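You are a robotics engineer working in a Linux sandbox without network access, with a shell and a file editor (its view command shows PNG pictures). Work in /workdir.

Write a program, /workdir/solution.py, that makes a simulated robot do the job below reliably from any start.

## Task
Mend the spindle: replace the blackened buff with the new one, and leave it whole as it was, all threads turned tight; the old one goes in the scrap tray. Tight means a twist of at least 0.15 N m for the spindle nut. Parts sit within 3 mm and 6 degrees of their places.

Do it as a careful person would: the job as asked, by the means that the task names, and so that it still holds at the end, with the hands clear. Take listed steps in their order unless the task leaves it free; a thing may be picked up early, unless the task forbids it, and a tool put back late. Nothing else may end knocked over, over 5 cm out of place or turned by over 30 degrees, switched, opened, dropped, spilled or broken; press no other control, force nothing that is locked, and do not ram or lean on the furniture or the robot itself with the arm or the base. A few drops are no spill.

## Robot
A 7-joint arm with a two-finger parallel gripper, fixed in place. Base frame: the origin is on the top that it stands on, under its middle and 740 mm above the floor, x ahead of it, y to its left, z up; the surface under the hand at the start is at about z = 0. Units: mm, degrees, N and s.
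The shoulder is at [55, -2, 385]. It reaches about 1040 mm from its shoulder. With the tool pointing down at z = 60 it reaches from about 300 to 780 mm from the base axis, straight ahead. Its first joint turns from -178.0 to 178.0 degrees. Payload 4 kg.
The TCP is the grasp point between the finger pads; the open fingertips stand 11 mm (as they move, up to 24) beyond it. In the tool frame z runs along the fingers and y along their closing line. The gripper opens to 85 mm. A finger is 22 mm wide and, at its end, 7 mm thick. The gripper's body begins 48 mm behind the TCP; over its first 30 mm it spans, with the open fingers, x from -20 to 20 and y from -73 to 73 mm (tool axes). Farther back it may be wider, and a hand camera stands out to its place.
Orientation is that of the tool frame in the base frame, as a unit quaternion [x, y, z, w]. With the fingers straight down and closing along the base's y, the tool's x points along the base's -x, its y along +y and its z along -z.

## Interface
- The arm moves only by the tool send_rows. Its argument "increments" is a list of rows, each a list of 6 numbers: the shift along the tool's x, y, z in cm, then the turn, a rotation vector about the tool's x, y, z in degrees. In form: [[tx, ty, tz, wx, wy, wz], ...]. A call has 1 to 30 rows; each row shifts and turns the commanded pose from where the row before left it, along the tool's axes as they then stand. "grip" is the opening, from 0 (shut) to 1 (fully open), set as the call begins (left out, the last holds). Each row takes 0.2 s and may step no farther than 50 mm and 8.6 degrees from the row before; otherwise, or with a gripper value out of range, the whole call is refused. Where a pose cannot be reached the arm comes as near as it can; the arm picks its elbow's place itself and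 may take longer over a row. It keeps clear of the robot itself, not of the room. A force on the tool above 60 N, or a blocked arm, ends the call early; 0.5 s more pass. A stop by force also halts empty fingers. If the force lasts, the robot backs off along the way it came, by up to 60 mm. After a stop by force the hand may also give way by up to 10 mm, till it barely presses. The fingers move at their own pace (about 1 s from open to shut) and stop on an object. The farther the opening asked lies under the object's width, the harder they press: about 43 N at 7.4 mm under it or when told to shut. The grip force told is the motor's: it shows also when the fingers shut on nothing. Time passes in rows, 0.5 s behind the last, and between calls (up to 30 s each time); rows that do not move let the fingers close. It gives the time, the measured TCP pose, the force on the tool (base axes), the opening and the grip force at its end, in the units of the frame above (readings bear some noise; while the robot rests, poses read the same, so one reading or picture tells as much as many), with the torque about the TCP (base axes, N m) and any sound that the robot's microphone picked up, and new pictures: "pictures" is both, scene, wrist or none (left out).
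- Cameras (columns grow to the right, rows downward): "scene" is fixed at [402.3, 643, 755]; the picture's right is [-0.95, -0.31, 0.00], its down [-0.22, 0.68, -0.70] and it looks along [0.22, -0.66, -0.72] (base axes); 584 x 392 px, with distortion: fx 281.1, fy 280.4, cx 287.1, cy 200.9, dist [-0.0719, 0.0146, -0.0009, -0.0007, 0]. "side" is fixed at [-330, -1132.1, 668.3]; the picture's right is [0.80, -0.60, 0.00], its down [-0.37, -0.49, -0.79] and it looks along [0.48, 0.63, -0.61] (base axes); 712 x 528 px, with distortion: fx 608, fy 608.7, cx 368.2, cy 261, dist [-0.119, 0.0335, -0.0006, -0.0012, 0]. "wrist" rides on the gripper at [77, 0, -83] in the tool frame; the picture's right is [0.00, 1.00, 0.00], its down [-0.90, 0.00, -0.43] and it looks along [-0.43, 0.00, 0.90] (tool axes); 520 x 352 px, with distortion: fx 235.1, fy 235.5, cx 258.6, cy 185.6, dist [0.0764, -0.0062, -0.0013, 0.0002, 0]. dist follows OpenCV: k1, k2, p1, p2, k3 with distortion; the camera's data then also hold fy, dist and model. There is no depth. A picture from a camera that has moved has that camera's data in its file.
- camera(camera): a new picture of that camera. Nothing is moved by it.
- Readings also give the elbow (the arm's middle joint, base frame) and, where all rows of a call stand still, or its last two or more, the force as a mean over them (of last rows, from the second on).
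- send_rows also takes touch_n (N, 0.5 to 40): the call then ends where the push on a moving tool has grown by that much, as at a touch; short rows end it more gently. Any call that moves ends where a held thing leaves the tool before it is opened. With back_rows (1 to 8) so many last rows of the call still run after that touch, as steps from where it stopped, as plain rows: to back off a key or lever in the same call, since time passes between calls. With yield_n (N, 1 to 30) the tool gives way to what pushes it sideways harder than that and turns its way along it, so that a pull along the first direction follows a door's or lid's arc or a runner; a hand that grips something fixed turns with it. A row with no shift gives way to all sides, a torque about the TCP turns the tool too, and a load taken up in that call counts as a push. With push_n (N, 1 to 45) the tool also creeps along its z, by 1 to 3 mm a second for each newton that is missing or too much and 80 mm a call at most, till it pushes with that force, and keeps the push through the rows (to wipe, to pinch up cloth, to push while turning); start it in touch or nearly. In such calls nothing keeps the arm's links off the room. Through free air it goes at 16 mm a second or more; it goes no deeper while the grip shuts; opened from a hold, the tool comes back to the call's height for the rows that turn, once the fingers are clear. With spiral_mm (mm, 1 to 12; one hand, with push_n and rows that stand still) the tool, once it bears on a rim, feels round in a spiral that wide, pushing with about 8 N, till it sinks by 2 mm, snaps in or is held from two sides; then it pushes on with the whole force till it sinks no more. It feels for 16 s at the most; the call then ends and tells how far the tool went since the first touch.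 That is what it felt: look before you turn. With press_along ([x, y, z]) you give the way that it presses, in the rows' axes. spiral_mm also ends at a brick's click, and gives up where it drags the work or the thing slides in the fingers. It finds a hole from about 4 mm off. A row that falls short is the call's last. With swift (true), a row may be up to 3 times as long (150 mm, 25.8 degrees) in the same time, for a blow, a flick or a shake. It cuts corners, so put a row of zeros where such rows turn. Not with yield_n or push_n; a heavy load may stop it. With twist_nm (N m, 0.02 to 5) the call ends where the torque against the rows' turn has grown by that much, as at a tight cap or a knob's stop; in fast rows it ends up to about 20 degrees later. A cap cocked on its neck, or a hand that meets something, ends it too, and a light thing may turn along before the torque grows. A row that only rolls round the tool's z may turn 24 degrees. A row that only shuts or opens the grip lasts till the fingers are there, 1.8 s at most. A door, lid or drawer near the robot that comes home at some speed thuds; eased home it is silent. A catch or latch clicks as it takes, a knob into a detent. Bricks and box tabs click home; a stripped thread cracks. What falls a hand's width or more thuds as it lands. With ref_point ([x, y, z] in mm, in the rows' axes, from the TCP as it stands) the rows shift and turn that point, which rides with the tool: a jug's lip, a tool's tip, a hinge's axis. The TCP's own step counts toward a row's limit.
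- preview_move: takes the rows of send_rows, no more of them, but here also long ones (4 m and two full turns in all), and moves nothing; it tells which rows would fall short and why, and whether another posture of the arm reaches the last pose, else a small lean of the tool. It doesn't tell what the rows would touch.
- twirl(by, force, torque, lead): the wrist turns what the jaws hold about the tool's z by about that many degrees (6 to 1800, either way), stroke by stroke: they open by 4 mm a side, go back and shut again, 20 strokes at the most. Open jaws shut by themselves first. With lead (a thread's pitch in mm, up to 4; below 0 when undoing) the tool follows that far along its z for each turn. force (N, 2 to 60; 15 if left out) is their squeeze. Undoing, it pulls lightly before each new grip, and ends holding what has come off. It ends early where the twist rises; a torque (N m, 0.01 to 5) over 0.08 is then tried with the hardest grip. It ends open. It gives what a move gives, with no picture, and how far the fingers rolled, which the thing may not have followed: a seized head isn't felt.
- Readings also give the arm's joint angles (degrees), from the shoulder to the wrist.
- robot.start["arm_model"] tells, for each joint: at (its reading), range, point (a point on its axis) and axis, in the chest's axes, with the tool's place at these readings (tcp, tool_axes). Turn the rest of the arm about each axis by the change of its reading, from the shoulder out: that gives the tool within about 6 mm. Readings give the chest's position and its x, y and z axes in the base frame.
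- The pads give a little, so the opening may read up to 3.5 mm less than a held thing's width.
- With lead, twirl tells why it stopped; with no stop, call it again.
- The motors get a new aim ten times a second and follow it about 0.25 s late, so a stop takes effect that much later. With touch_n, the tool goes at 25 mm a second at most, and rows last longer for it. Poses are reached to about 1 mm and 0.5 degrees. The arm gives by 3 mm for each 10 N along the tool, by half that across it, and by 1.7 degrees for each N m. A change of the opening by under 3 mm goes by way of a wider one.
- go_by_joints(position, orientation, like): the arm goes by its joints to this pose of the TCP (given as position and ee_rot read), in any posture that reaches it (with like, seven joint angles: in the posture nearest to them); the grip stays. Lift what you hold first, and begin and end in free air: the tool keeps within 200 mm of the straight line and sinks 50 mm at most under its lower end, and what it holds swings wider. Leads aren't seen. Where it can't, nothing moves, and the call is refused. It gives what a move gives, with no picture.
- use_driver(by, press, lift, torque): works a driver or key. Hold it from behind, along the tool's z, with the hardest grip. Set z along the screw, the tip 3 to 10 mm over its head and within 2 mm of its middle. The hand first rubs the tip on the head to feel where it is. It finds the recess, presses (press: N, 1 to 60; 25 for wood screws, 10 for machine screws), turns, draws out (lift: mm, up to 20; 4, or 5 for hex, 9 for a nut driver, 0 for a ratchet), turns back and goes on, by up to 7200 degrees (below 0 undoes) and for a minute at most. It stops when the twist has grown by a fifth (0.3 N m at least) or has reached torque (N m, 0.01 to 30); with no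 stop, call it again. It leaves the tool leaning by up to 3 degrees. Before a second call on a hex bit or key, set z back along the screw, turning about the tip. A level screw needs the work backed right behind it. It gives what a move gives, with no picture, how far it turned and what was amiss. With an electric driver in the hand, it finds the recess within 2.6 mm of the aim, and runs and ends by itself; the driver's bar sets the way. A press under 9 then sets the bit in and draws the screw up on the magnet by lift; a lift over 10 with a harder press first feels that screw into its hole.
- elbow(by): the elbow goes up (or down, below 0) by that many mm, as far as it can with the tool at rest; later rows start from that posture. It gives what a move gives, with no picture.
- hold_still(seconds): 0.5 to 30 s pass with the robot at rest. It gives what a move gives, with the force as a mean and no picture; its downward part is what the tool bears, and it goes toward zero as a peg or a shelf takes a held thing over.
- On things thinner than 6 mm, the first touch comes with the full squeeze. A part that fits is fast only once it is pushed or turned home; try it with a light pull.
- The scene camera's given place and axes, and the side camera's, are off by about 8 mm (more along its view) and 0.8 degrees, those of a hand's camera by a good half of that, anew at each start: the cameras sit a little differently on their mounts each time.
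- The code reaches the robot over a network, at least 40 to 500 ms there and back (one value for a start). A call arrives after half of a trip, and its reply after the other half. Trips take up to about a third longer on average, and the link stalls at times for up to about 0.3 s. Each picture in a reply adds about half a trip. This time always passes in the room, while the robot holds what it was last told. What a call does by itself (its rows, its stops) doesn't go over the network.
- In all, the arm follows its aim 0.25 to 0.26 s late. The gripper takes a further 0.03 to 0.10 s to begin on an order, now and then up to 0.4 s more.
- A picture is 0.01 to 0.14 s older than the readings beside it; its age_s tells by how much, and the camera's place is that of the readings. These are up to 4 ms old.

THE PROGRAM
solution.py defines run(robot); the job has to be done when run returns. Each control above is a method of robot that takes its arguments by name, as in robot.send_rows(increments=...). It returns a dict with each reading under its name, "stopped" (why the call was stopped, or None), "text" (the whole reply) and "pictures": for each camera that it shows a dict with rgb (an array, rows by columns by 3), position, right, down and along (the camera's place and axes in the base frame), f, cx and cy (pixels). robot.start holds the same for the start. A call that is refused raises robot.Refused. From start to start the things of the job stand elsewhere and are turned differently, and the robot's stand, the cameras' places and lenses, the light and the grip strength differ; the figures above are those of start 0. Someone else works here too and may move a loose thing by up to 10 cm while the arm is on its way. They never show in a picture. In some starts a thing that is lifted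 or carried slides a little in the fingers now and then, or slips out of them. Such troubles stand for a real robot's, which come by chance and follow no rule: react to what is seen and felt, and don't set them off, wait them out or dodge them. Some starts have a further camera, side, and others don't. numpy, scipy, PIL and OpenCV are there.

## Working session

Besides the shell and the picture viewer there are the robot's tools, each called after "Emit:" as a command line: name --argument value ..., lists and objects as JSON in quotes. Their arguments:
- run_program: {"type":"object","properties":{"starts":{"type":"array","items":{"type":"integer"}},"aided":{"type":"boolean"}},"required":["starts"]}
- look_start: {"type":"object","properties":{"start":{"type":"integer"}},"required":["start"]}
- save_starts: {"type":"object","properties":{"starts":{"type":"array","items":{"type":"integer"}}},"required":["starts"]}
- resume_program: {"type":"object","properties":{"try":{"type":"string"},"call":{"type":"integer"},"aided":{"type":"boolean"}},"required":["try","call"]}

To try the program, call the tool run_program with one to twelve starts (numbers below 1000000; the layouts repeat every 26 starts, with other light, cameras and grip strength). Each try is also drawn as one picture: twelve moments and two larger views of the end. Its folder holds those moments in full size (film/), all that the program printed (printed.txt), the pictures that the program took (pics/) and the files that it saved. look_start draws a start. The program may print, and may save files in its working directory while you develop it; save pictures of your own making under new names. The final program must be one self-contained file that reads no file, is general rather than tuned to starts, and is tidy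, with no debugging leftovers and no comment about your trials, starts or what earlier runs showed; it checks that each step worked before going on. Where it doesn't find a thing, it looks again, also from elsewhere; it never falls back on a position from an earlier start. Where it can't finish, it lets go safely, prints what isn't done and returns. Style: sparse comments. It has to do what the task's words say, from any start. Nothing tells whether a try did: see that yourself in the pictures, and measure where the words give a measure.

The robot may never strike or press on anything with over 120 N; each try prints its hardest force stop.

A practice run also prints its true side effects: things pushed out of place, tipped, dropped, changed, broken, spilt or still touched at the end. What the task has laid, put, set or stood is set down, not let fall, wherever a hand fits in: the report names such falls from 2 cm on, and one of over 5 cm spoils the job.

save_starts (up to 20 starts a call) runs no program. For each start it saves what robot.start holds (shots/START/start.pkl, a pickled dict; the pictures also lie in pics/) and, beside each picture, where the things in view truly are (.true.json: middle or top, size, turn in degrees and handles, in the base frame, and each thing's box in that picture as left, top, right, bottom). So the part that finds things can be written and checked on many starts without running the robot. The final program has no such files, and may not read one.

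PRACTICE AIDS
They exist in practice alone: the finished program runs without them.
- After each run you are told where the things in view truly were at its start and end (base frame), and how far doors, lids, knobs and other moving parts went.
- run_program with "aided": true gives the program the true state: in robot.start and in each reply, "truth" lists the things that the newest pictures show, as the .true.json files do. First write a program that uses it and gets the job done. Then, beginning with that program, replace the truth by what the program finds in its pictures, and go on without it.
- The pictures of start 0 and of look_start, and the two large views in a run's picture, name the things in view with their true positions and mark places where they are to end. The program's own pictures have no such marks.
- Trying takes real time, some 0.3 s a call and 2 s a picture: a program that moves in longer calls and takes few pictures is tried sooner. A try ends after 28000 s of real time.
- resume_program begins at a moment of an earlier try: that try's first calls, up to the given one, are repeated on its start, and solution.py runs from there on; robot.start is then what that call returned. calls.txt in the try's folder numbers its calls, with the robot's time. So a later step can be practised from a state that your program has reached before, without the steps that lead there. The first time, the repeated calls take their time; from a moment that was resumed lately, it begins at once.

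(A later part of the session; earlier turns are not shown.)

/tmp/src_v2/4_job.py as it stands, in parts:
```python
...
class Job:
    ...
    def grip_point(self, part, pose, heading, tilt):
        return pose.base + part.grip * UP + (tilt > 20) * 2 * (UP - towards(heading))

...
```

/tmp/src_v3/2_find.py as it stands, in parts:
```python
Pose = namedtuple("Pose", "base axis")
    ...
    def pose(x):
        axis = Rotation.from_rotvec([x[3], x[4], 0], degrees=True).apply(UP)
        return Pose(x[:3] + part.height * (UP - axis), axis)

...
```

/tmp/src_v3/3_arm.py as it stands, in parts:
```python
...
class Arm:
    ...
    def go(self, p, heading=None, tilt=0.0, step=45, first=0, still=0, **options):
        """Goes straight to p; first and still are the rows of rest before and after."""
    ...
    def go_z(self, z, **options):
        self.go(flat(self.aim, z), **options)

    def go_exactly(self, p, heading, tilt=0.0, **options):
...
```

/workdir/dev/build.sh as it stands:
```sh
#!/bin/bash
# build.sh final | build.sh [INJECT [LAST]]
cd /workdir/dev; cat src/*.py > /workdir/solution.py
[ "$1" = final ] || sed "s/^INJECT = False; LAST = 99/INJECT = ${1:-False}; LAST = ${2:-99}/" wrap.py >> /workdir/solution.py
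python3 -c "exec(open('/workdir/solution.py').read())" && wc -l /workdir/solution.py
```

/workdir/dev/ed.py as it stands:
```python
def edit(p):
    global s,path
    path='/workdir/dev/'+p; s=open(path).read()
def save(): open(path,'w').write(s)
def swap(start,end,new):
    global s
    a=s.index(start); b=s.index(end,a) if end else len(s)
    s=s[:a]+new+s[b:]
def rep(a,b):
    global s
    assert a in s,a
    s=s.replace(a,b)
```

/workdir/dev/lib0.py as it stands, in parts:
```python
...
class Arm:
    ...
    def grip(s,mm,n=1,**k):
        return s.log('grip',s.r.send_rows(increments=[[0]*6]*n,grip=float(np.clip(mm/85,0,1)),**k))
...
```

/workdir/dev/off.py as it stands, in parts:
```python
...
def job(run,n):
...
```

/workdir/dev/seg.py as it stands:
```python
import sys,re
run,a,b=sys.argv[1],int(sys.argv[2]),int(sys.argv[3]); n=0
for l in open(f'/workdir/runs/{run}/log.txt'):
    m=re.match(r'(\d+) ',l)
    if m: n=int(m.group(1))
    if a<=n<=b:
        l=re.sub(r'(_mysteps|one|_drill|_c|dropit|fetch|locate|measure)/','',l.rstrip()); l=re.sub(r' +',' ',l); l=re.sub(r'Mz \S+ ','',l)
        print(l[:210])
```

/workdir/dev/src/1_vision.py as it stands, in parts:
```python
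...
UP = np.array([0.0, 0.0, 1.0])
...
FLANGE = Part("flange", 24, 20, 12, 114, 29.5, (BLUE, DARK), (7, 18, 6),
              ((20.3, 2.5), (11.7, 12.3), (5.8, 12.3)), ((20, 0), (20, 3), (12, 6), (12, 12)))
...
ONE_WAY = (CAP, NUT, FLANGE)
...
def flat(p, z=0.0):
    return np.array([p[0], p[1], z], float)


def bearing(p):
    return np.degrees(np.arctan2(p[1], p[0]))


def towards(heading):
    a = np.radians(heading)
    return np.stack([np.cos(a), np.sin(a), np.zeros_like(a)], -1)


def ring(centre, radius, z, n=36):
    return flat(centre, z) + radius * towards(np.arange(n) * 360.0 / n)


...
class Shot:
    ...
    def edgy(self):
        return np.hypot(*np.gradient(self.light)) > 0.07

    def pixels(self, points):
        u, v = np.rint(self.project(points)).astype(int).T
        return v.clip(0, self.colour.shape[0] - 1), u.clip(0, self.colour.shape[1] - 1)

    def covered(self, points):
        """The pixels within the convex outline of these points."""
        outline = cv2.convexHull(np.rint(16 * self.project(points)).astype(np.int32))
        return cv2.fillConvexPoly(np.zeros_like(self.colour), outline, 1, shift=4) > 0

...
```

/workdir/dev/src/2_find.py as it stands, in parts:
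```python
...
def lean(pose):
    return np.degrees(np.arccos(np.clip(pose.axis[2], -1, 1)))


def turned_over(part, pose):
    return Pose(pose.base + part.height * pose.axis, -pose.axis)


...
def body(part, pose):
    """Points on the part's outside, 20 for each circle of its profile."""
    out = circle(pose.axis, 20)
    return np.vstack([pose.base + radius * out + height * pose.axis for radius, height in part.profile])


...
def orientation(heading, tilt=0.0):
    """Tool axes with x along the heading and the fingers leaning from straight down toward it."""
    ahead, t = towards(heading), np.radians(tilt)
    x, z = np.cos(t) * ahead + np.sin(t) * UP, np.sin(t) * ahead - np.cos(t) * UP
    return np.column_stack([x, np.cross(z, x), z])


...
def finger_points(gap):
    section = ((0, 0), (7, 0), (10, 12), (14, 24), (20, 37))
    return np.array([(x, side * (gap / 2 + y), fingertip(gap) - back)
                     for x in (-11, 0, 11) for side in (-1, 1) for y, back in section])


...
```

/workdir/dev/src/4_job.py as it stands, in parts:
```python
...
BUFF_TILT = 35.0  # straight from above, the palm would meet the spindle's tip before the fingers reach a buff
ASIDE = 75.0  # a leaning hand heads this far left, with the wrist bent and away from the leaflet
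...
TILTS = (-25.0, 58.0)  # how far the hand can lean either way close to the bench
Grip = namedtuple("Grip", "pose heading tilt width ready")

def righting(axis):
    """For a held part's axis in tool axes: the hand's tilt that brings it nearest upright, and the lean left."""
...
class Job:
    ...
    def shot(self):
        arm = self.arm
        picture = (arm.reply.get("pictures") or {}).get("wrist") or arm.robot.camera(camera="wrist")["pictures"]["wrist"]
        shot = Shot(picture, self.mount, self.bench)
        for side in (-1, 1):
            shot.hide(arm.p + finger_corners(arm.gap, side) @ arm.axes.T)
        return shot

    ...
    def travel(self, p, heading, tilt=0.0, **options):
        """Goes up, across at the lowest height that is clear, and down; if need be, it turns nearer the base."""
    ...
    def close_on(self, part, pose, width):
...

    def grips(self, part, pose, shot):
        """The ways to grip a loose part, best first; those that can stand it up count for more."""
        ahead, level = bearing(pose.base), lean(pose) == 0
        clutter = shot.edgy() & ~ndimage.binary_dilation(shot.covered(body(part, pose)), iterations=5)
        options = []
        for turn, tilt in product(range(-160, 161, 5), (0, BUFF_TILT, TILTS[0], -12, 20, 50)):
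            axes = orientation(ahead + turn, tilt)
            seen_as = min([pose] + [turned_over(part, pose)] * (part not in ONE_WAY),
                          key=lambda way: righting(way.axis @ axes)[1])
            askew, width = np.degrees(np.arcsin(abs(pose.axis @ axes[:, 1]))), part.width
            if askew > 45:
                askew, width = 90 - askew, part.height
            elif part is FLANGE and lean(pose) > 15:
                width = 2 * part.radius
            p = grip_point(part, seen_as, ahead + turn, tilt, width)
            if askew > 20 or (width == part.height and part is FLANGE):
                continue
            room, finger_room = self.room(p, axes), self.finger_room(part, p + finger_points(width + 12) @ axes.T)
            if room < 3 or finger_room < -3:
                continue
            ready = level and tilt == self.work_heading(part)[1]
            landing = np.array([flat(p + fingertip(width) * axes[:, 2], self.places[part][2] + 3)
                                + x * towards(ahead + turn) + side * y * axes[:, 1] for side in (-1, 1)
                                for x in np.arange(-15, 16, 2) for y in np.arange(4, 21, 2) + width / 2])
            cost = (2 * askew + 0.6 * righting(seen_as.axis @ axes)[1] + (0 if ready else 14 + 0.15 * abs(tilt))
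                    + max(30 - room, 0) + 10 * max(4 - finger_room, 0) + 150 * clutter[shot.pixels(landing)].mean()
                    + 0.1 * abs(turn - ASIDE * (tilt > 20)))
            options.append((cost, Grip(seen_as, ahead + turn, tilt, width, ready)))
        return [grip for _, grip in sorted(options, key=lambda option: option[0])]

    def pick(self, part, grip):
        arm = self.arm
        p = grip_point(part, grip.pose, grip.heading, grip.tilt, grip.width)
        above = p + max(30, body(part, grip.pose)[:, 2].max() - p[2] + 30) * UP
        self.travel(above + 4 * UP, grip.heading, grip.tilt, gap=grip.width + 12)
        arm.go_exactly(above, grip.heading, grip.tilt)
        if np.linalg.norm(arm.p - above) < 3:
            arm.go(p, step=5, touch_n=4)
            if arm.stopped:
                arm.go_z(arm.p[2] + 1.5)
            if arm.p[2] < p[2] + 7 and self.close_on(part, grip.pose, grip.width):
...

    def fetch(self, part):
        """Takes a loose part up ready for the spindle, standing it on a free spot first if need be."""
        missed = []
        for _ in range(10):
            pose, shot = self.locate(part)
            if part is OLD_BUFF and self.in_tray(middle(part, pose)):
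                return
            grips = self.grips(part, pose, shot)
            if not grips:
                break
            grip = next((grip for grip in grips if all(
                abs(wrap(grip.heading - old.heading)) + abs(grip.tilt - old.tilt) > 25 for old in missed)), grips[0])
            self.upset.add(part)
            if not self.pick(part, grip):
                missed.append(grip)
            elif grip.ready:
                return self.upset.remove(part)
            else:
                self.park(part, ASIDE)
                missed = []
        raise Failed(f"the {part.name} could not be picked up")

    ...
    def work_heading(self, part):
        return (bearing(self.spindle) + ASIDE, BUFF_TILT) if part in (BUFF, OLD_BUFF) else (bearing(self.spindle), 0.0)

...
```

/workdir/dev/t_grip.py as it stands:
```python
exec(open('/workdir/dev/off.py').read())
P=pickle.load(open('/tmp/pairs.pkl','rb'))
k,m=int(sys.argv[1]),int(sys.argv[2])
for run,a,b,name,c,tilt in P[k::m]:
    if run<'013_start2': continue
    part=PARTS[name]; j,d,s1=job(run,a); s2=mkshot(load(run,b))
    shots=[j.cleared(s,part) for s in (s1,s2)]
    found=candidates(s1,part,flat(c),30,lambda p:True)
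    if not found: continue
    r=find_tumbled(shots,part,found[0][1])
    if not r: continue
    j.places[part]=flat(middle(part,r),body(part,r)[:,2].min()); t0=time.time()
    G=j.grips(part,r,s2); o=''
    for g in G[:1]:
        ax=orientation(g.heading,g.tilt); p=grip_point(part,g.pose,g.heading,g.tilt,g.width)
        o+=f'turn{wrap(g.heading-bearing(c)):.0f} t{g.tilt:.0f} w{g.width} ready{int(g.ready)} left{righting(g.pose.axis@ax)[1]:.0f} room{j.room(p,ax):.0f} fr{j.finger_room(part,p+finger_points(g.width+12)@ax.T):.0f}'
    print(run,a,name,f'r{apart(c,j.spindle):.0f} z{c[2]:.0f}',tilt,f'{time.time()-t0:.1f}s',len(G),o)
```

View /tmp/a.png

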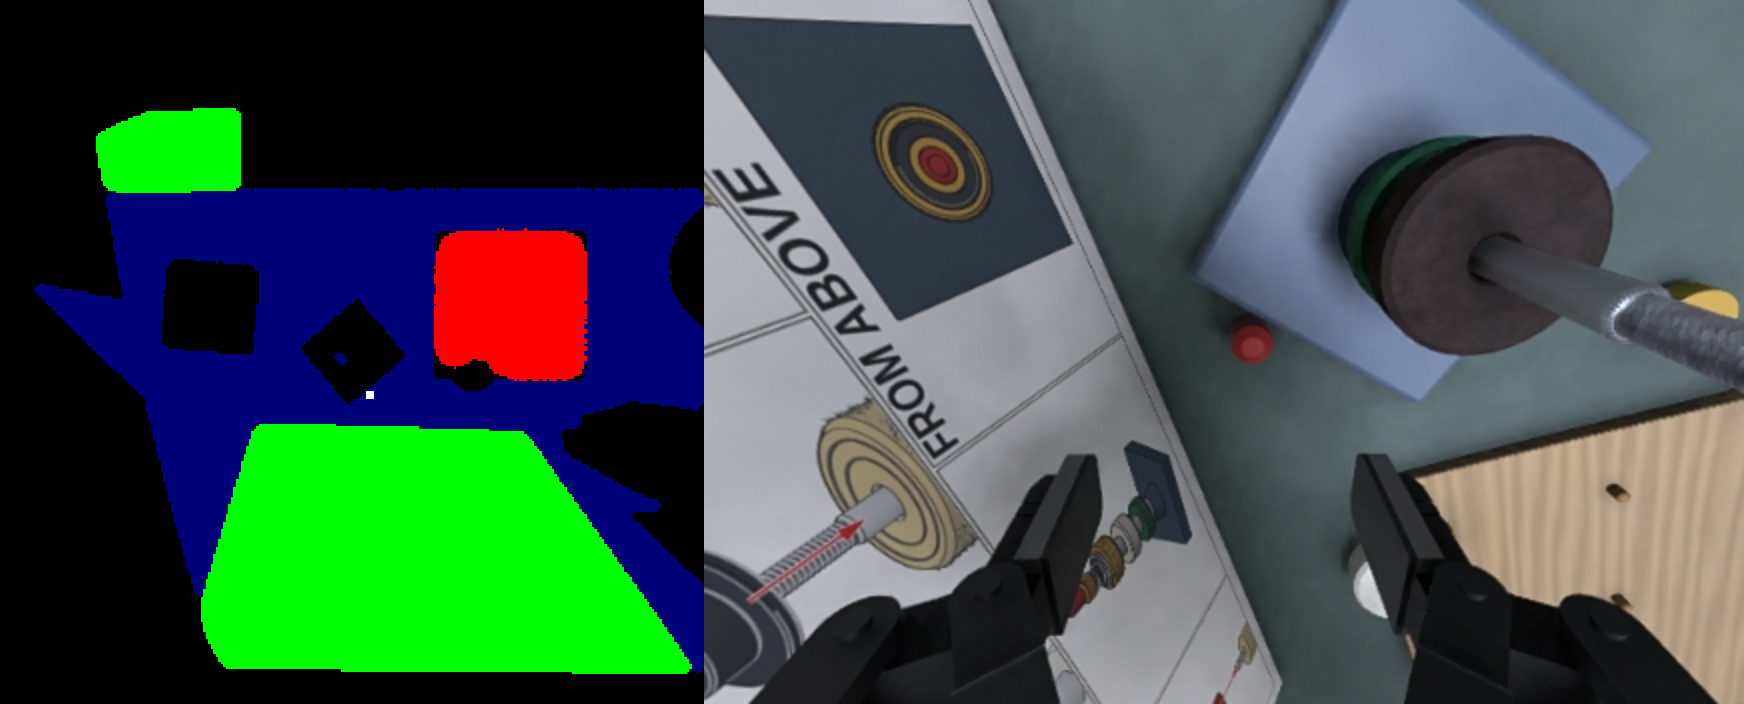

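```bash
cd /workdir; cat > /tmp/p3.py <<'E'
exec(open('/workdir/dev/ed.py').read())
edit('src/4_job.py')
swap('''    def grips(self, part, pose, shot):''','''    def fetch(self, part):''','''    def grips(self, part, pose, shot):
        """The ways to grip a loose part, best first; those that can stand it up count for more."""
        clutter = shot.edgy() & ~ndimage.binary_dilation(shot.covered(body(part, pose)), iterations=5)
        options = []
        for turn, tilt in product(range(-160, 161, 5), (0, BUFF_TILT, TILTS[0], -12, 20, 50)):
            heading = bearing(pose.base) + turn
            axes = orientation(heading, tilt)
            seen_as = min([pose] + [turned_over(part, pose)] * (part not in ONE_WAY),
                          key=lambda way: righting(way.axis @ axes)[1])
            askew, width = np.degrees(np.arcsin(abs(pose.axis @ axes[:, 1]))), part.width
            if part is FLANGE and lean(pose) > 15:
                width = 2 * part.radius
            elif askew > 45:
                askew, width = 90 - askew, part.height
            if askew > 20:
                continue
            ready = lean(pose) == 0 and tilt == self.work_heading(part)[1]
            for shift in (0, 4, -4):
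                p = grip_point(part, seen_as, heading, tilt, width) + shift * towards(heading)
                room, fingers = self.room(p, axes), p + finger_points(width + 12) @ axes.T
                finger_room = self.finger_room(part, fingers) if room > 3 else -9
                if finger_room > -1:
                    landing = np.vstack([ring(tip, 3, self.places[part][2] + 3, 6) for tip in fingers])
                    cost = (2 * askew + 0.6 * righting(seen_as.axis @ axes)[1] + (not ready) * (14 + 0.15 * abs(tilt))
                            + max(30 - room, 0) + 10 * max(4 - finger_room, 0) + 3 * abs(shift)
                            + 100 * clutter[shot.pixels(landing)].mean() + 0.1 * abs(turn - ASIDE * (tilt > 20)))
                    options.append((cost, Grip(seen_as, p, heading, tilt, width, ready)))
                if finger_room > 4:
                    break
        return [grip for _, grip in sorted(options, key=lambda option: option[0])]

    def pick(self, part, grip):
        arm, p = self.arm, grip.point
        above = p + max(30, body(part, grip.pose)[:, 2].max() - p[2] + 30) * UP
        self.travel(above + 4 * UP, grip.heading, grip.tilt, gap=grip.width + 12)
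        arm.go_exactly(above, grip.heading, grip.tilt)
        if np.linalg.norm(arm.p - above) < 3:
            arm.go(p, step=5, touch_n=4)
            if arm.stopped:
                arm.go_z(arm.p[2] + 1.5)
            if arm.p[2] < p[2] + 7 and self.close_on(part, grip.pose, grip.width):
                del self.places[part]
        arm.go_z(max(90, above[2]), step=20)
        return arm.held is part

''')
rep('"pose heading tilt width ready"','"pose point heading tilt width ready"')
save()
E
python3 /tmp/p3.py; sed -i 's/p=grip_point(part,g.pose,g.heading,g.tilt,g.width)/p=g.point/' dev/t_grip.py; dev/build.sh False -8
```

```text
1427 /workdir/solution.py
```

Emit:
run_program --starts '[2,9,17,7]' --aided true

```text
start 2: the program ran to its end; ended at 1466 s after 634 calls; force stops 0; side effects: tip guard on the floor; clamp flange was dropped, not set down; spindle nut was dropped, not set down; picture: runs/016_start2/film.png
truly, at the start (base frame, mm): spindle stand middle [394.0, 508.0, 77.0], turned 75.0 degrees; green abrasive wheel middle [394.0, 508.0, 46.0], turned 75.0 degrees; buff middle [297.0, 382.0, 8.0], turned 49.0 degrees; stitched cotton wheel middle [394.0, 508.0, 105.0], turned 75.0 degrees; clamp flange middle [394.0, 508.0, 120.0], turned 75.0 degrees; spindle nut middle [394.0, 508.0, 134.0], turned 75.0 degrees; tip cap middle [394.0, 508.0, 153.0], turned 75.0 degrees; blackened buff middle [394.0, 508.0, 74.0], turned 75.0 degrees; worn tray top [619.0, 551.0, 4.0], turned 78.0 degrees; spindle leaflet middle [199.0, 652.0, 133.0], turned 42.0 degrees; spares board middle [195.0, 251.0, 9.0], turned 20.0 degrees
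truly, at the end (base frame, mm): spindle stand middle [394.0, 508.0, 77.0], turned 75.0 degrees; green abrasive wheel middle [394.0, 508.0, 46.0], turned 75.0 degrees; buff middle [297.0, 382.0, 8.0], turned 49.0 degrees; wheel spacer middle [420.0, 380.0, 7.0], turned -18.0 degrees; stitched cotton wheel middle [489.0, 340.0, 9.0], turned 118.0 degrees; clamp flange middle [407.0, 308.0, 6.0], turned 119.0 degrees; spindle nut middle [266.0, 463.0, 8.0], turned 173.0 degrees; tip cap middle [173.0, -646.0, -731.0], turned -107.0 degrees; blackened buff middle [393.0, 508.0, 74.0], turned 75.0 degrees; worn tray top [619.0, 551.0, 4.0], turned 78.0 degrees; scrap tray middle [619.0, 551.0, 15.0], turned 78.0 degrees; spares board middle [195.0, 251.0, 9.0], turned 20.0 degrees
dev: failed the cap was not found
The spindle is mended and the blackened buff is in the scrap tray.

start 9: the program ran to its end; ended at 863 s after 411 calls; force stops 0; side effects: spindle nut was dropped, not set down; clamp flange was dropped, not set down; picture: runs/016_start9/film.png
truly, at the start (base frame, mm): spindle stand middle [137.0, -609.0, 77.0], turned -140.0 degrees; green abrasive wheel middle [137.0, -609.0, 46.0], turned -140.0 degrees; buff middle [172.0, -427.0, 17.0], turned -71.0 degrees; stitched cotton wheel middle [137.0, -609.0, 105.0], turned -140.0 degrees; clamp flange middle [137.0, -609.0, 120.0], turned -140.0 degrees; spindle nut middle [137.0, -609.0, 134.0], turned -140.0 degrees; tip cap middle [137.0, -609.0, 153.0], turned -140.0 degrees; blackened buff middle [137.0, -609.0, 74.0], turned -140.0 degrees; worn tray top [71.0, -826.0, 4.0], turned -95.0 degrees; spares board middle [64.0, -364.0, 9.0], turned -90.0 degrees
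truly, at the end (base frame, mm): spindle stand middle [137.0, -609.0, 77.0], turned -140.0 degrees; green abrasive wheel middle [137.0, -609.0, 46.0], turned -140.0 degrees; buff middle [172.0, -427.0, 17.0], turned -71.0 degrees; wheel spacer middle [6.0, -587.0, 7.0], turned -39.0 degrees; stitched cotton wheel middle [-55.0, -543.0, 9.0], turned -72.0 degrees; clamp flange middle [-45.0, -636.0, 6.0], turned -171.0 degrees; spindle nut middle [35.0, -530.0, 8.0], turned -83.0 degrees; tip cap middle [192.0, -556.0, 9.0], turned 91.0 degrees; blackened buff middle [137.0, -609.0, 74.0], turned -140.0 degrees; worn tray top [71.0, -826.0, 4.0], turned -95.0 degrees; spares board middle [64.0, -364.0, 9.0], turned -90.0 degrees; scrap tray middle [71.0, -826.0, 15.0], turned -95.0 degrees
dev: failed the cap could not be picked up
The spindle is mended and the blackened buff is in the scrap tray.

start 17: the program ran to its end; ended at 949 s after 447 calls; force stops 0; side effects: clamp flange was dropped, not set down; spindle nut was dropped, not set down; picture: runs/016_start17/film.png
truly, at the start (base frame, mm): spindle stand middle [-13.0, -628.0, 77.0], turned -82.0 degrees; green abrasive wheel middle [-13.0, -628.0, 46.0], turned -82.0 degrees; buff middle [-21.0, -497.0, 8.0], turned -10.0 degrees; stitched cotton wheel middle [-13.0, -628.0, 105.0], turned -82.0 degrees; clamp flange middle [-13.0, -628.0, 120.0], turned -82.0 degrees; spindle nut middle [-13.0, -628.0, 134.0], turned -82.0 degrees; tip cap middle [-13.0, -628.0, 153.0], turned -82.0 degrees; blackened buff middle [-13.0, -628.0, 74.0], turned -82.0 degrees; worn tray top [52.0, -824.0, 4.0], turned -79.0 degrees; spares board middle [30.0, -319.0, 9.0], turned -107.0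 degrees
truly, at the end (base frame, mm): spindle stand middle [-13.0, -628.0, 77.0], turned -82.0 degrees; green abrasive wheel middle [-13.0, -628.0, 46.0], turned -82.0 degrees; buff middle [-21.0, -497.0, 8.0], turned -10.0 degrees; wheel spacer middle [52.0, -495.0, 7.0], turned 73.0 degrees; stitched cotton wheel middle [-101.0, -460.0, 9.0], turned -34.0 degrees; clamp flange middle [-112.0, -535.0, 6.0], turned -142.0 degrees; spindle nut middle [112.0, -624.0, 8.0], turned 110.0 degrees; tip cap middle [107.0, -688.0, 10.0], turned 175.0 degrees; blackened buff middle [-14.0, -628.0, 74.0], turned -80.0 degrees; worn tray top [53.0, -824.0, 4.0], turned -78.0 degrees; spares board middle [30.0, -319.0, 9.0], turned -107.0 degrees
The spindle is mended and the blackened buff is in the scrap tray.

start 7: the program ran to its end; ended at 876 s after 445 calls; force stops 0; side effects: clamp flange was dropped, not set down; spindle nut was dropped, not set down; picture: runs/016_start7/film.png
truly, at the start (base frame, mm): spindle stand middle [410.0, 491.0, 77.0], turned 17.0 degrees; green abrasive wheel middle [410.0, 491.0, 46.0], turned 17.0 degrees; buff middle [245.0, 270.0, 17.0], turned 22.0 degrees; stitched cotton wheel middle [410.0, 491.0, 105.0], turned 17.0 degrees; clamp flange middle [410.0, 491.0, 120.0], turned 17.0 degrees; spindle nut middle [410.0, 491.0, 134.0], turned 17.0 degrees; tip cap middle [410.0, 491.0, 153.0], turned 17.0 degrees; blackened buff middle [410.0, 491.0, 74.0], turned 17.0 degrees; worn tray top [587.0, 596.0, 4.0], turned 31.0 degrees; spindle leaflet middle [179.0, 678.0, 133.0], turned 58.0 degrees
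truly, at the end (base frame, mm): spindle stand middle [410.0, 491.0, 77.0], turned 17.0 degrees; green abrasive wheel middle [410.0, 491.0, 46.0], turned 17.0 degrees; buff middle [245.0, 270.0, 17.0], turned 22.0 degrees; wheel spacer middle [333.0, 379.0, 7.0], turned 28.0 degrees; stitched cotton wheel middle [524.0, 386.0, 9.0], turned 1.0 degrees; clamp flange middle [367.0, 620.0, 6.0], turned 40.0 degrees; spindle nut middle [542.0, 462.0, 8.0], turned -59.0 degrees; tip cap middle [273.0, 464.0, 10.0], turned 22.0 degrees; blackened buff middle [410.0, 491.0, 74.0], turned 15.0 degrees; worn tray top [587.0, 596.0, 4.0], turned 31.0 degrees; scrap tray middle [587.0, 596.0, 15.0], turned 31.0 degrees; spares board middle [267.0, 212.0, 9.0], turned 45.0 degrees
The spindle is mended and the blackened buff is in the scrap tray.
```

```bash
cd /workdir; python3 dev/lg2.py 016_start2 016_start9 016_start17 016_start7; cat runs/016_start17/printed.txt | tail -5; ls runs/016_start17 | grep -v pkl
```

```text
== 016_start2 
nut drill@117: pick@127+ DROP (-110,40,8)t0 pick@142+ (-130,-44,8)t0 down 
cap drill@147: pick@155+ DROP (-122,-6,10)t0 pick@167+ (28,-132,10)t0 down 
spacer drill@173: pick@180+ DROP (-4,57,23)t180 pick@196- pick@208+ down (-30,-132,7)t180 pick@223+ (-27,-132,7)t180 down 
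flange drill@228: pick@237+ DROP (-42,-72,6)t180 pick@251+ (-4,-191,6)t180 down pick@269+ (-11,-175,6)t180 down pick@286+ (-8,-178,6)t180 down pick@306+ SLIP@307 (-23,-150,16)t33 (-23,-150,16)t33 pick@317+ (-1,-198,6)t0 down pick@334+ (-1,-201,6)t0 down pick@348+ (0,-201,6)t0 down pick@362+ (-1,-199,6)t0 down pick@376+ (0,-201,6)t0 down pick@390+ (0,-200,6)t0 down pick@403+ (0,-201,6)t0 down (0,-202,6)t0 pick@425+ (-1,-199,6)t0 down pick@439+ (-1,-200,6)t0 down pick@452+ (-1,-202,6)t0 down pick@466+ (0,-199,6)t0 down pick@480+ (13,-200,6)t0 down 
nut drill@485: pick@492+ DROP (54,96,8)t0 pick@507+ (-128,-45,8)t0 down 
cap drill@513: pick@524+ DROP (32,-487,-661)t125 (-221,-1154,-731)t90 FAILED@537 
spacer drill@538: pick@546+ DROP (-7,154,7)t0 pick@562+ (30,-127,7)t0 down pick@582+ (26,-128,7)t0 down 
cotton wheel drill@587: (97,-168,9)t0 pick@595+ DROP (8,84,17)t20 pick@613+ (98,-170,9)t0 down pick@628+ (95,-168,9)t0 down
== 016_start9 
nut drill@118: pick@126+ DROP (-116,9,8)t0 pick@140+ (-99,80,8)t0 down 
cap drill@145: pick@153+ DROP (55,51,9)t88 (55,53,9)t90 FAILED@163 
spacer drill@164: pick@173+ DROP (118,-199,7)t0 pick@189+ (-130,25,7)t0 down (-137,25,7)t0 pick@214+ (-131,24,7)t0 down 
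flange drill@219: (-180,-23,6)t0 pick@228+ DROP (29,102,6)t0 pick@243+ (-182,-27,6)t0 down 
nut drill@249: pick@258+ DROP (89,109,8)t180 pick@274+ (-104,83,14)t90 down pick@294+ (-94,81,8)t0 down pick@311+ (-102,79,8)t0 down 
cap drill@316: 
spacer drill@316: (-129,24,7)t0 pick@323+ DROP (-15,-42,23)t0 (-13,-42,23)t0 pick@342+ (-132,21,7)t0 down pick@359+ (-131,22,7)t0 down 
cotton wheel drill@364: pick@372+ DROP (-13,-71,25)t0 (-11,-71,25)t2 pick@390+ (-191,67,9)t0 down pick@405+ (-192,66,9)t0 down
== 016_start17 
nut drill@112: pick@119+ DROP flange(-94,107,6)t0 (-102,137,14)t90 pick@134+ (-109,-40,8)t180 down pick@149+ (145,140,14)t90 down pick@163+ (-112,-36,8)t0 down pick@178+ (124,5,8)t0 down 
cap drill@184: pick@192+ DROP (-115,86,10)t0 pick@206+ (119,-60,10)t0 down 
spacer drill@212: (60,132,7)t0 pick@222+ DROP (16,-124,7)t0 pick@239+ (63,133,7)t0 down pick@257+ (63,132,7)t0 down 
flange drill@262: (-92,107,6)t0 pick@272+ DROP (101,81,6)t0 pick@285+ (-99,93,6)t0 down 
nut drill@291: pick@301+ DROP (63,57,11)t42 (64,56,11)t40 pick@314+ (126,3,8)t0 down pick@328+ (125,4,8)t0 down 
cap drill@333: pick@341+ DROP (40,13,26)t0 pick@355+ (141,139,10)t0 down pick@369+ (120,-60,10)t0 down 
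spacer drill@374: pick@383+ DROP (-95,20,7)t0 pick@396+ (65,133,7)t0 down 
cotton wheel drill@402: pick@411+ DROP (3,74,20)t152 pick@426+ down (-86,170,9)t180 pick@441+ (-88,168,9)t180 down
== 016_start7 
nut drill@162: pick@171+ DROP (-63,106,8)t0 pick@184+ (131,-28,8)t0 down 
cap drill@190: pick@199+ DROP (103,52,9)t89 (101,52,9)t89 pick@213+ (-121,-52,10)t0 down pick@232+ (-133,-29,10)t0 down 
spacer drill@237: pick@244+ DROP (-18,49,23)t0 pick@261+ (-77,-112,7)t0 down pick@276+ (-77,-112,7)t0 down 
flange drill@281: pick@291+ DROP (23,-183,6)t0 pick@307+ (-43,129,6)t0 down 
nut drill@313: pick@320+ DROP (185,-101,8)t0 pick@333+ (132,-29,8)t0 down 
cap drill@338: pick@348+ DROP (2,-74,10)t0 pick@368+ (-128,-43,10)t0 down pick@384+ (-132,-28,10)t0 down 
spacer drill@389: (-77,-110,7)t0 pick@396+ DROP (102,61,7)t0 pick@410+ (-77,-112,7)t0 down 
cotton wheel drill@416: pick@423+ DROP (-144,-65,9)t0 cap(-137,-27,10)t0 pick@438+ (114,-105,9)t0 down
The spindle is mended and the blackened buff is in the scrap tray.
calls.txt
film
film.png
log.txt
pics
printed.txt
solution.py
```

```bash
cd /workdir; python3 dev/seg.py 016_start2 241 352 | grep -v "travel\|go_exactly\|find_upright\|fit_plate" | cut -c1-170; grep -n "STEP\|left the tool\|# pick\|# feel\|MOVED\|SLID" runs/016_start7/log.txt | head -24 | cut -c1-200
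```

```text
 # find_tumbled (flange) -> ([351.87 435.61 11. ] [ 0.19 0.05 -0.98])
249 601.8 pick/go 7 {'touch_n': 4} [352. 435.6 22.3] h256 t-0 F [-0.8 0.3 0.7] g 51.8 q [ 47 -62 50 -114]
250 603.6 pick/close_on/set_gap 1 {'grip': 30} [351.9 435.8 22.8] h256 t-0 F [0. 0.1 0.3] g 38.5 q [ 47 -62 50 -114]
251 605.3 pick/go_z/go 4 [352.2 435.7 89.4] h256 t-0 F [ 0.2 -0.5 -0.5] g 38.5 q [ 52 -56 56 -117]
 HELD clamp flange [-0.2 0.3 16.4] 180
 # pick (flange) -> True
256 619.2 park/set_down/go 13 {'touch_n': 3} [399.3 294.2 23.3] h113 t58 F [-0.1 -0.5 0.7] g 38.5 q [-48 0 32 119] the force on the tool changed by a
257 620.4 park/set_down/let_go/set_gap 1 {'grip': 52} [399.3 294.2 23.3] h113 t58 F [ 0.1 -0.1 0.2] g 52.3 q [-48 0 32 119]
 TRUE clamp flange [390.0, 317.0, 6.0] 180
258 621.7 park/set_down/go_z/go 2 [399.1 294.1 90.2] h113 t58 F [-0.4 -0.2 0. ] g 52.3 q [-51 -2 33 115]
 # set_down () -> True
 # find_tumbled (flange) -> ([391.45 316.46 14.78] [-0.3 0.01 -0.95])
267 653.2 pick/go 7 {'touch_n': 4} [388. 317. 29.2] h164 t-25 F [ 0.5 -0.3 -0.1] g 52.3 q [24 39 7 61]
268 654.5 pick/close_on/set_gap 1 {'grip': 30} [387.9 317.1 29.2] h164 t-25 F [0.3 0.1 0.1] g 39.7 q [24 39 7 61]
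269 656.2 pick/go_z/go 4 [388.3 317.5 89.6] h164 t-25 F [0.6 0. 0.2] g 39.7 q [19 40 16 65]
 HELD clamp flange [ 7.6 0.3 22.5] 180
 # pick (flange) -> True
272 663.9 park/set_down/go 13 {'touch_n': 3} [401.8 290.5 24.4] h113 t58 F [-0.1 -0.4 0.8] g 39.7 q [-47 -2 32 121] the force on the tool changed by a
273 665.1 park/set_down/let_go/set_gap 1 {'grip': 52} [401.1 290.3 24.3] h113 t58 F [ 0. -0.1 0.2] g 53.0 q [-47 -2 32 121]
 TRUE clamp flange [383.0, 333.0, 6.0] 180
274 666.4 park/set_down/go_z/go 2 [399.7 289.5 90.5] h113 t58 F [-0.2 0.3 0.8] g 53.0 q [-50 -4 33 117]
 # set_down () -> True
 # find_tumbled (flange) -> ([382.57 333.1 11.25] [ 0.05 0.04 -1. ])
284 693.6 pick/go 6 {'touch_n': 4} [382.9 336.1 26.4] h56 t-25 F [-1.1 -0.6 0. ] g 51.8 q [ 9 -5 66 12]
285 695.0 pick/close_on/set_gap 1 {'grip': 30} [383. 336.1 26.8] h56 t-25 F [ 0. -0.1 0.1] g 38.9 q [ 9 -5 66 12]
286 696.6 pick/go_z/go 4 [383.8 336.4 91.9] h56 t-25 F [-0.6 0.2 -1. ] g 38.9 q [ 9 -4 72 12]
 HELD clamp flange [ 6.1 -0.1 20.2] 180
 # pick (flange) -> True
291 707.3 park/set_down/go 13 {'touch_n': 3} [401.6 290.4 23.4] h113 t58 F [-0.2 -1.2 -0.1] g 39.2 q [-52 10 33 111] the force on the tool changed by a
292 708.5 park/set_down/let_go/set_gap 1 {'grip': 52} [401.8 290.3 23.6] h113 t58 F [-0. 0.3 -0.1] g 51.7 q [-52 10 33 111]
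 TRUE clamp flange [386.0, 330.0, 6.0] 180
293 709.7 park/set_down/go_z/go 2 [401.9 289.3 90.1] h113 t58 F [0.3 0.9 0.2] g 52.3 q [-55 8 34 106]
 # set_down () -> True
 # find_tumbled (flange) -> ([386.24 330.08 15.3 ] [-0.25 -0.08 -0.96])
304 738.2 pick/go 7 {'touch_n': 4} [389.4 329.8 29.9] h15 t-25 F [ 0. -0.1 0. ] g 52.0 q [ 11 -22 64 -8]
305 739.6 pick/close_on/set_gap 1 {'grip': 30} [389.6 330. 30.3] h15 t-25 F [-0.3 0.3 0.1] g 39.7 q [ 11 -22 64 -8]
306 740.9 pick/go_z/go 3 [389.1 330. 89.9] h16 t-25 F [-0.4 -1.1 0.3] g 39.7 q [ 13 -22 69 -9]
 HELD clamp flange [30.3 0.4 76.2] 178
 # pick (flange) -> True
 SLID clamp flange [ 18.6 -32. 72.1] [-11.8 -32.4 -4.1] [371.0, 358.0, 16.0] 33
 TRUE clamp flange [371.0, 358.0, 16.0] 33
 # find_tumbled (flange) -> ([370.39 361.78 11.82] [ 0.15 -0.53 0.84])
315 767.1 pick/go 7 {'touch_n': 4} [370. 360.5 27.3] h-76 t-0 F [-0.8 -0.4 0.5] g 51.7 q [ 34 -54 37 -80]
316 768.5 pick/close_on/set_gap 1 {'grip': 30} [370. 360.9 27.4] h-76 t-0 F [ 0.1 -0.3 0.3] g 39.7 q [ 34 -54 37 -80]
317 770.1 pick/go_z/go 4 [370.1 360.8 91. ] h-76 t-0 F [-0.6 -0.5 -1.4] g 39.7 q [ 39 -48 44 -84]
 HELD clamp flange [ 2.9 -0.2 12. ] 33
 # pick (flange) -> True
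322 783.0 park/set_down/go 13 {'touch_n': 3} [395.8 300.7 25. ] h113 t33 F [ 0.7 -0.2 0.2] g 39.7 q [-38 10 16 91] the force on the tool changed by a
323 784.2 park/set_down/let_go/set_gap 1 {'grip': 52} [395.6 301.7 24.9] h113 t33 F [-0.1 0. 0.2] g 52.4 q [-38 10 16 91]
 TRUE clamp flange [393.0, 310.0, 6.0] 0
324 785.4 park/set_down/go_z/go 2 [394.8 300.8 90.9] h113 t33 F [ 0.2 0.2 -1. ] g 52.4 q [-42 8 21 88]
 # set_down () -> True
 # find_tumbled (flange) -> ([392.68 309.92 0. ] [0. 0. 1.])
332 808.6 pick/go 7 {'touch_n': 4} [394.9 311.4 31.5] h38 t-12 F [-0.2 -0.6 0.1] g 36.3 q [ 10 -14 44 8]
333 810.0 pick/close_on/set_gap 1 {'grip': 14} [394.9 311.1 31.2] h38 t-12 F [-0. 0. 0.1] g 22.8 q [ 10 -14 44 8]
334 811.4 pick/go_z/go 3 [394.1 310.6 90.9] h38 t-12 F [ 0.6 0.6 -0.7] g 22.8 q [ 11 -13 50 6]
 HELD clamp flange [ 2.9 -0. 25.9] 0
 # pick (flange) -> True
337 818.5 park/set_down/go 13 {'touch_n': 3} [392.2 309.3 31.2] h113 t-12 F [ 0.4 -0.7 0.2] g 22.8 q [ 2 17 32 48] the force on the tool changed by a
338 819.7 park/set_down/let_go/set_gap 1 {'grip': 36} [392.2 309.3 31.1] h113 t-12 F [0.1 0.1 0.4] g 36.0 q [ 2 17 32 48]
 TRUE clamp flange [393.0, 307.0, 6.0] 0
339 821.0 park/set_down/go_z/go 2 [392.8 309.8 90.7] h113 t-12 F [-0.5 -0.5 0.2] g 36.0 q [ 0 17 38 50]
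 # set_down () -> True
 # find_tumbled (flange) -> ([393.4 307.08 0. ] [0. 0. 1.])
346 842.9 pick/go 6 {'touch_n': 4} [395.7 308.2 32.6] h38 t-12 F [-0.1 -0.6 0.3] g 35.9 q [ 9 -13 44 6]
347 844.8 pick/close_on/set_gap 1 {'grip': 14} [395.7 308.1 32.9] h38 t-12 F [ 0.1 -0.1 0.1] g 22.8 q [ 9 -13 44 6]
348 846.2 pick/go_z/go 3 [396.6 307.8 90.9] h38 t-12 F [ 0.6 0.1 -0.8] g 22.8 q [ 10 -11 50 5]
 HELD clamp flange [ 2.6 -0.2 27. ] 0
 # pick (flange) -> True
351 853.3 park/set_down/go 13 {'touch_n': 3} [392.9 309.5 33. ] h113 t-12 F [-0.6 -0.5 0.5] g 22.8 q [ 2 19 32 46] the force on the tool changed by a
352 854.5 park/set_down/let_go/set_gap 1 {'grip': 36} [392.9 309.4 33. ] h113 t-12 F [-0.1 0.2 -0.1] g 36.0 q [ 2 19 32 46]
 TRUE clamp flange [394.0, 307.0, 6.0] 0
28:STEP cap park
45:STEP nut park
59:      MOVED spindle nut [410.0, 491.0, 136.0] 0
69:      MOVED spindle nut [410.0, 491.0, 138.0] 0
82:      MOVED spindle nut [410.0, 491.0, 140.0] 0
93:      MOVED spindle nut [410.0, 491.0, 142.0] 0
99:      MOVED spindle nut [409.0, 491.0, 144.0] 0
102:      MOVED spindle nut [409.0, 491.0, 147.0] 0
104:      MOVED spindle nut [409.0, 491.0, 149.0] 0
107:71 219.4 _c/recover/feel_on_spindle/go_z/go 1  [409.3 491.  202.8] h170 t-0 F [-0.1 -0.4 -0.1] Mz -0.03 g 18.7 q [ -5   4  63 113] the held thing left the tool; the   
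114:    # feel_on_spindle (nut) -> 133.61
129:      SLID spindle nut [ 5.3  1.  50.1] [ 4.6  1.1 32.7] [414.0, 495.0, 156.0] 49
130:88 245.6 _c/recover/feel_on_spindle/go_z/go 1  [409.7 491.6 205.7] h50 t-0 F [ 0.3 -0.1  0.3] Mz -0.01 g 16.8 q [ 23 -19  66   8] the held thing left the tool; the   
137:    # feel_on_spindle (nut) -> None
154:    # pick (nut) -> True
175:    # pick (nut) -> True
183:STEP flange park
201:STEP cotton wheel park
219:STEP spacer park
237:STEP nut drill
249:    # pick (nut) -> True
269:    # pick (nut) -> True
278:STEP cap drill
290:    # pick (cap) -> True
```

```bash
cd /workdir; python3 dev/seg.py 016_start7 64 100 | cut -c1-190; cat > /tmp/q.py <<'E'
exec(open('/workdir/dev/off.py').read())
import os
n=[n for n in range(340,346) if os.path.exists(f'/workdir/runs/016_start2/w{n}.pkl')][-1]
j,d,s=job('016_start2',n); c=np.array(d['truth']['clamp flange']['centre']); part=FLANGE; pose=Pose(flat(c),UP); j.places[part]=flat(c)
for tilt in (-12,0):
    o=[]
    for turn in range(-160,161,20):
        ax=orientation(bearing(c)+turn,tilt); p=grip_point(part,pose,bearing(c)+turn,tilt,24)
        o.append(f'{j.room(p,ax):4.0f}/{j.finger_room(part,p+finger_points(36)@ax.T):3.0f}')
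    print(tilt,*o)
E
python3 /tmp/q.py
```

```text
64 210.4 take_off/unscrew/comes_free/go_z/go 4 [410.1 490.8 160. ] h170 t-0 F [ 2.1 -1.2 0.1] g 27.8 q [ -4 4 58 113]
65 211.8 take_off/unscrew/comes_free/go_z/go 4 [410.1 490.5 161.1] h170 t-0 F [ 2.8 -0.8 -0.8] g 27.8 q [ -4 4 58 113]
66 213.2 take_off/unscrew/comes_free/go_z/go 4 [410. 490.6 162. ] h170 t-0 F [ 3. -0.1 -1.4] g 27.8 q [ -4 4 58 113]
 MOVED spindle nut [409.0, 491.0, 144.0] 0
67 214.5 take_off/unscrew/comes_free/go_z/go 4 [410. 490.9 163.2] h170 t-0 F [ 2.2 -1.4 -1.4] g 27.8 q [ -4 4 58 113]
68 215.9 take_off/unscrew/comes_free/go_z/go 4 [410.1 490.7 165.1] h170 t-0 F [ 1.1 -0.6 -0.9] g 27.8 q [ -4 4 59 113]
 MOVED spindle nut [409.0, 491.0, 147.0] 0
69 217.2 take_off/unscrew/comes_free/go_z/go 4 [409.8 490.4 166.7] h170 t-0 F [ 2.7 0.2 -1.4] g 27.8 q [ -4 4 59 113]
 MOVED spindle nut [409.0, 491.0, 149.0] 0
70 218.6 take_off/go_z/go 4 [409.1 491. 202.9] h170 t-0 F [ 0.9 0.3 -0.9] g 18.7 q [ -5 4 63 113]
 HELD spindle nut [-0.6 0.4 60.9] 0
71 219.4 recover/feel_on_spindle/go_z/go 1 [409.3 491. 202.8] h170 t-0 F [-0.1 -0.4 -0.1] g 18.7 q [ -5 4 63 113] the held thing left the tool; the
 TRUE spindle nut [410.0, 491.0, 142.0] 0
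72 223.5 recover/feel_on_spindle/arrive/look/travel/go 18 [408.8 491. 204.6] h50 t-0 F [ 0. -0. -0.1] g 18.7 q [ 23 -20 66 8]
 # fit_plate () -> ([409.23 490.78 0. ] 17.03)
73 224.8 recover/feel_on_spindle/go_exactly/go 3 {'grip': 18} [408.9 491. 204.8] h50 t-0 F [-0. -0.1 -0.1] g 18.7 q [ 23 -20 66 8]
74 227.2 recover/feel_on_spindle/go 10 {'touch_n': 4} [409.7 491.3 173.3] h50 t-0 F [-0.6 0.4 -0.1] g 18.7 q [ 23 -21 62 9] the force on the tool changed by a
75 228.2 recover/feel_on_spindle/go_z/go 2 [409.6 491. 204.7] h50 t-0 F [-0.1 -0.2 -0.6] g 18.7 q [ 24 -20 66 8]
 # feel_on_spindle (nut) -> 133.61
76 229.4 take_off/arrive/look/travel/go 3 [409.8 491.1 204.7] h50 t-0 F [0.2 0.1 0.2] g 18.7 q [ 24 -20 66 8]
 # fit_plate () -> ([408.93 490.84 0. ] 16.98)
77 230.7 take_off/go 1 {'grip': 43} [409.7 491.1 204.7] h50 t-0 F [ 0. -0.1 -0.1] g 43.0 q [ 24 -20 66 8]
78 232.0 take_off/go_exactly/go 4 [409.7 490.7 182.1] h50 t-0 F [-0.2 0.4 -0.3] g 43.0 q [ 23 -20 63 9]
79 233.6 take_off/go 5 {'touch_n': 5} [409.4 490.8 159.5] h50 t-0 F [ 0.4 -0.1 -0.1] g 43.0 q [ 22 -21 60 9]
80 234.9 take_off/close_on/set_gap 1 {'grip': 17} [409.7 490.4 159.4] h50 t-0 F [ 0.3 -0.3 0.3] g 27.0 q [ 22 -21 60 9]
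81 236.3 take_off/comes_free/go_z/go 4 [409.7 490.4 159.4] h50 t-0 F [ 2.3 -0.7 -0.2] g 27.0 q [ 22 -21 60 9]
 HELD spindle nut [ 0.7 -0.1 17.4] 0
82 237.7 take_off/comes_free/go_z/go 4 [409.1 490.7 161.5] h50 t-0 F [ 1.9 -1.3 -0.4] g 27.0 q [ 22 -21 60 9]
83 239.0 take_off/comes_free/go_z/go 4 [409.2 490.6 162.1] h50 t-0 F [ 0.5 -0.4 -0.7] g 27.0 q [ 22 -21 60 9]
84 240.4 take_off/comes_free/go_z/go 4 [409. 490.6 164. ] h50 t-0 F [ 0.3 -0.2 -0.5] g 27.0 q [ 22 -21 61 9]
85 241.7 take_off/comes_free/go_z/go 4 [409.1 490.5 165.8] h50 t-0 F [ 0. -0.1 -0.6] g 27.0 q [ 22 -21 61 9]
86 243.1 take_off/comes_free/go_z/go 4 [409.2 490.5 167.3] h50 t-0 F [-0.1 -0. -0.5] g 27.0 q [ 22 -21 61 9]
87 244.6 take_off/go_z/go 4 [410. 491.7 206.1] h50 t-0 F [-0.4 -0.1 1.2] g 19.3 q [ 23 -19 66 8]
 SLID spindle nut [ 5.3 1. 50.1] [ 4.6 1.1 32.7] [414.0, 495.0, 156.0] 49
88 245.6 recover/feel_on_spindle/go_z/go 1 [409.7 491.6 205.7] h50 t-0 F [ 0.3 -0.1 0.3] g 16.8 q [ 23 -19 66 8] the held thing left the tool; the
 TRUE spindle nut [436.0, 529.0, 24.0] 0
89 246.8 recover/feel_on_spindle/arrive/look/travel/go 3 [409.1 490.5 204.9] h50 t-0 F [-0.2 -0.2 -0.1] g 16.8 q [ 23 -19 65 8]
 # fit_plate () -> ([409.05 490.92 0. ] 17.04)
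90 248.1 recover/feel_on_spindle/go_exactly/go 3 {'grip': 18} [408.9 490.6 204.7] h50 t-0 F [-0. -0.1 -0.2] g 18.0 q [ 22 -19 65 8]
91 250.8 recover/feel_on_spindle/go 10 {'touch_n': 4} [409.8 490.7 160.2] h50 t-0 F [0.1 0.2 0.7] g 18.0 q [ 21 -20 60 9]
92 252.0 recover/feel_on_spindle/go_z/go 3 [409.8 490.6 206.1] h50 t-0 F [-0.2 0.2 -0.3] g 18.0 q [ 22 -18 66 8]
 # feel_on_spindle (nut) -> None
93 253.2 close_view/look/travel/go 3 {'grip': 70} [410.4 491.7 205.5] h50 t-0 F [ 0.2 -0.3 -0.2] g 70.8 q [ 22 -18 66 8]
 # find_upright (nut) -> ([435.69 530.2 16. ] [0. 0. 1.])
94 254.9 close_view/look/travel/go 4 {'grip': 70} [435.2 529. 204.8] h50 t-0 F [0.3 0.4 0.2] g 70.8 q [ 21 -19 73 5]
 # find_upright (nut) -> ([435.86 530.42 16. ] [0. 0. 1.])
95 257.6 close_view/look/travel/go 9 {'grip': 70} [251. 560.2 205.2] h-10 t25 F [ 0.7 0.5 -0.3] g 70.8 q [ 52 -20 60 -75]
96 258.7 close_view/look/travel/go 3 {'grip': 70} [250.6 560.5 170.6] h-10 t25 F [-0.1 -0. -0.6] g 70.8 q [ 52 -22 57 -74]
 # find_tumbled (nut) -> ([435.85 530.42 16. ] [0. 0. 1.])
97 265.1 pick/travel/go 1 [250.2 559.8 206.3] h-10 t25 F [0.2 0.7 0.5] g 70.8 q [ 53 -21 60 -74]
98 268.1 pick/travel/go 12 {'grip': 39} [436.7 532.2 205.3] h76 t-12 F [0.7 0.3 0.1] g 38.7 q [ 17 -12 100 23]
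99 269.4 pick/travel/go 3 {'grip': 39} [436.7 531.3 77.4] h75 t-12 F [ 0. -0.4 -0.1] g 38.7 q [ 19 -14 86 23]
100 270.6 pick/go_exactly/go 3 [437.2 531.5 73.5] h75 t-12 F [-0.1 -0.2 -0. ] g 38.7 q [ 19 -14 85 23]
-12    0/ 33    0/ 39    0/ 36  141/ 36  121/ 30  105/ 28  101/ 25   95/ 29   91/ 28   55/ 30   47/ 35   50/ 35   51/ 29   83/ 25    0/ 28    0/ 28    0/ 30
0  127/ 31  129/ 37  128/ 36  127/ 33  111/ 26   99/ 28  102/ 26   99/ 31   94/ 29   70/ 31   70/ 37   73/ 36   68/ 33   88/ 26   99/ 28  102/ 26   99/ 31
```

```bash
cd /workdir; cat >> /tmp/q.py <<'E'
print(c, j.places.keys().__len__(), [(g.heading-bearing(c),g.tilt,g.ready) for g in j.grips(part,pose,s)[:6]])
cl=s.edgy()
cv2.imwrite('/tmp/a.png',np.hstack([d['rgb'][...,::-1],np.dstack([cl*255]*3).astype(np.uint8)]))
E
python3 /tmp/q.py | tail -1; python3 dev/seg.py 016_start2 340 346 | cut -c1-150
```

```text
[393. 307.   6.] 6 [(np.float64(0.0), 0, True), (np.float64(-5.0), 0, True), (np.float64(5.0), 0, True), (np.float64(-10.0), 0, True), (np.float64(10.0), 0, True), (np.float64(-15.0), 0, True)]
340 824.2 close_view/look/travel/go 12 {'grip': 70} [393.9 307.6 110.2] h38 t-0 F [-0.3 -0.2 -0. ] g 70.2 q [ 10 -14 32 8]
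 # find_upright (flange) -> ([393.28 307.13 0. ] [0. 0. 1.])
341 826.4 close_view/look/travel/go 5 {'grip': 70} [318.9 285.8 110.5] h18 t-0 F [-0.5 -0.2 -0.1] g 70.2 q [ 14 -22 24 -8]
 # find_tumbled (flange) -> ([393.4 307.08 0. ] [0. 0. 1.])
342 837.1 pick/travel/go 3 {'grip': 36} [393.8 308.5 88.6] h38 t-12 F [ 0.1 -0.5 -0.9] g 35.9 q [ 11 -12 50 6]
343 838.1 pick/travel/go 1 {'grip': 36} [393.2 308.4 64.4] h38 t-12 F [ 0.3 0.6 -0.2] g 35.9 q [ 10 -12 47 6]
344 839.5 pick/go_exactly/go 3 [393.6 308.1 60.5] h38 t-12 F [-0.1 -0.2 -0.2] g 35.9 q [ 10 -12 47 6]
345 840.9 pick/go_exactly/go 3 [394.8 308.4 61.7] h38 t-12 F [-0.3 -0.1 -0.1] g 35.9 q [ 10 -12 47 6]
346 842.9 pick/go 6 {'touch_n': 4} [395.7 308.2 32.6] h38 t-12 F [-0.1 -0.6 0.3] g 35.9 q [ 9 -13 44 6]
```

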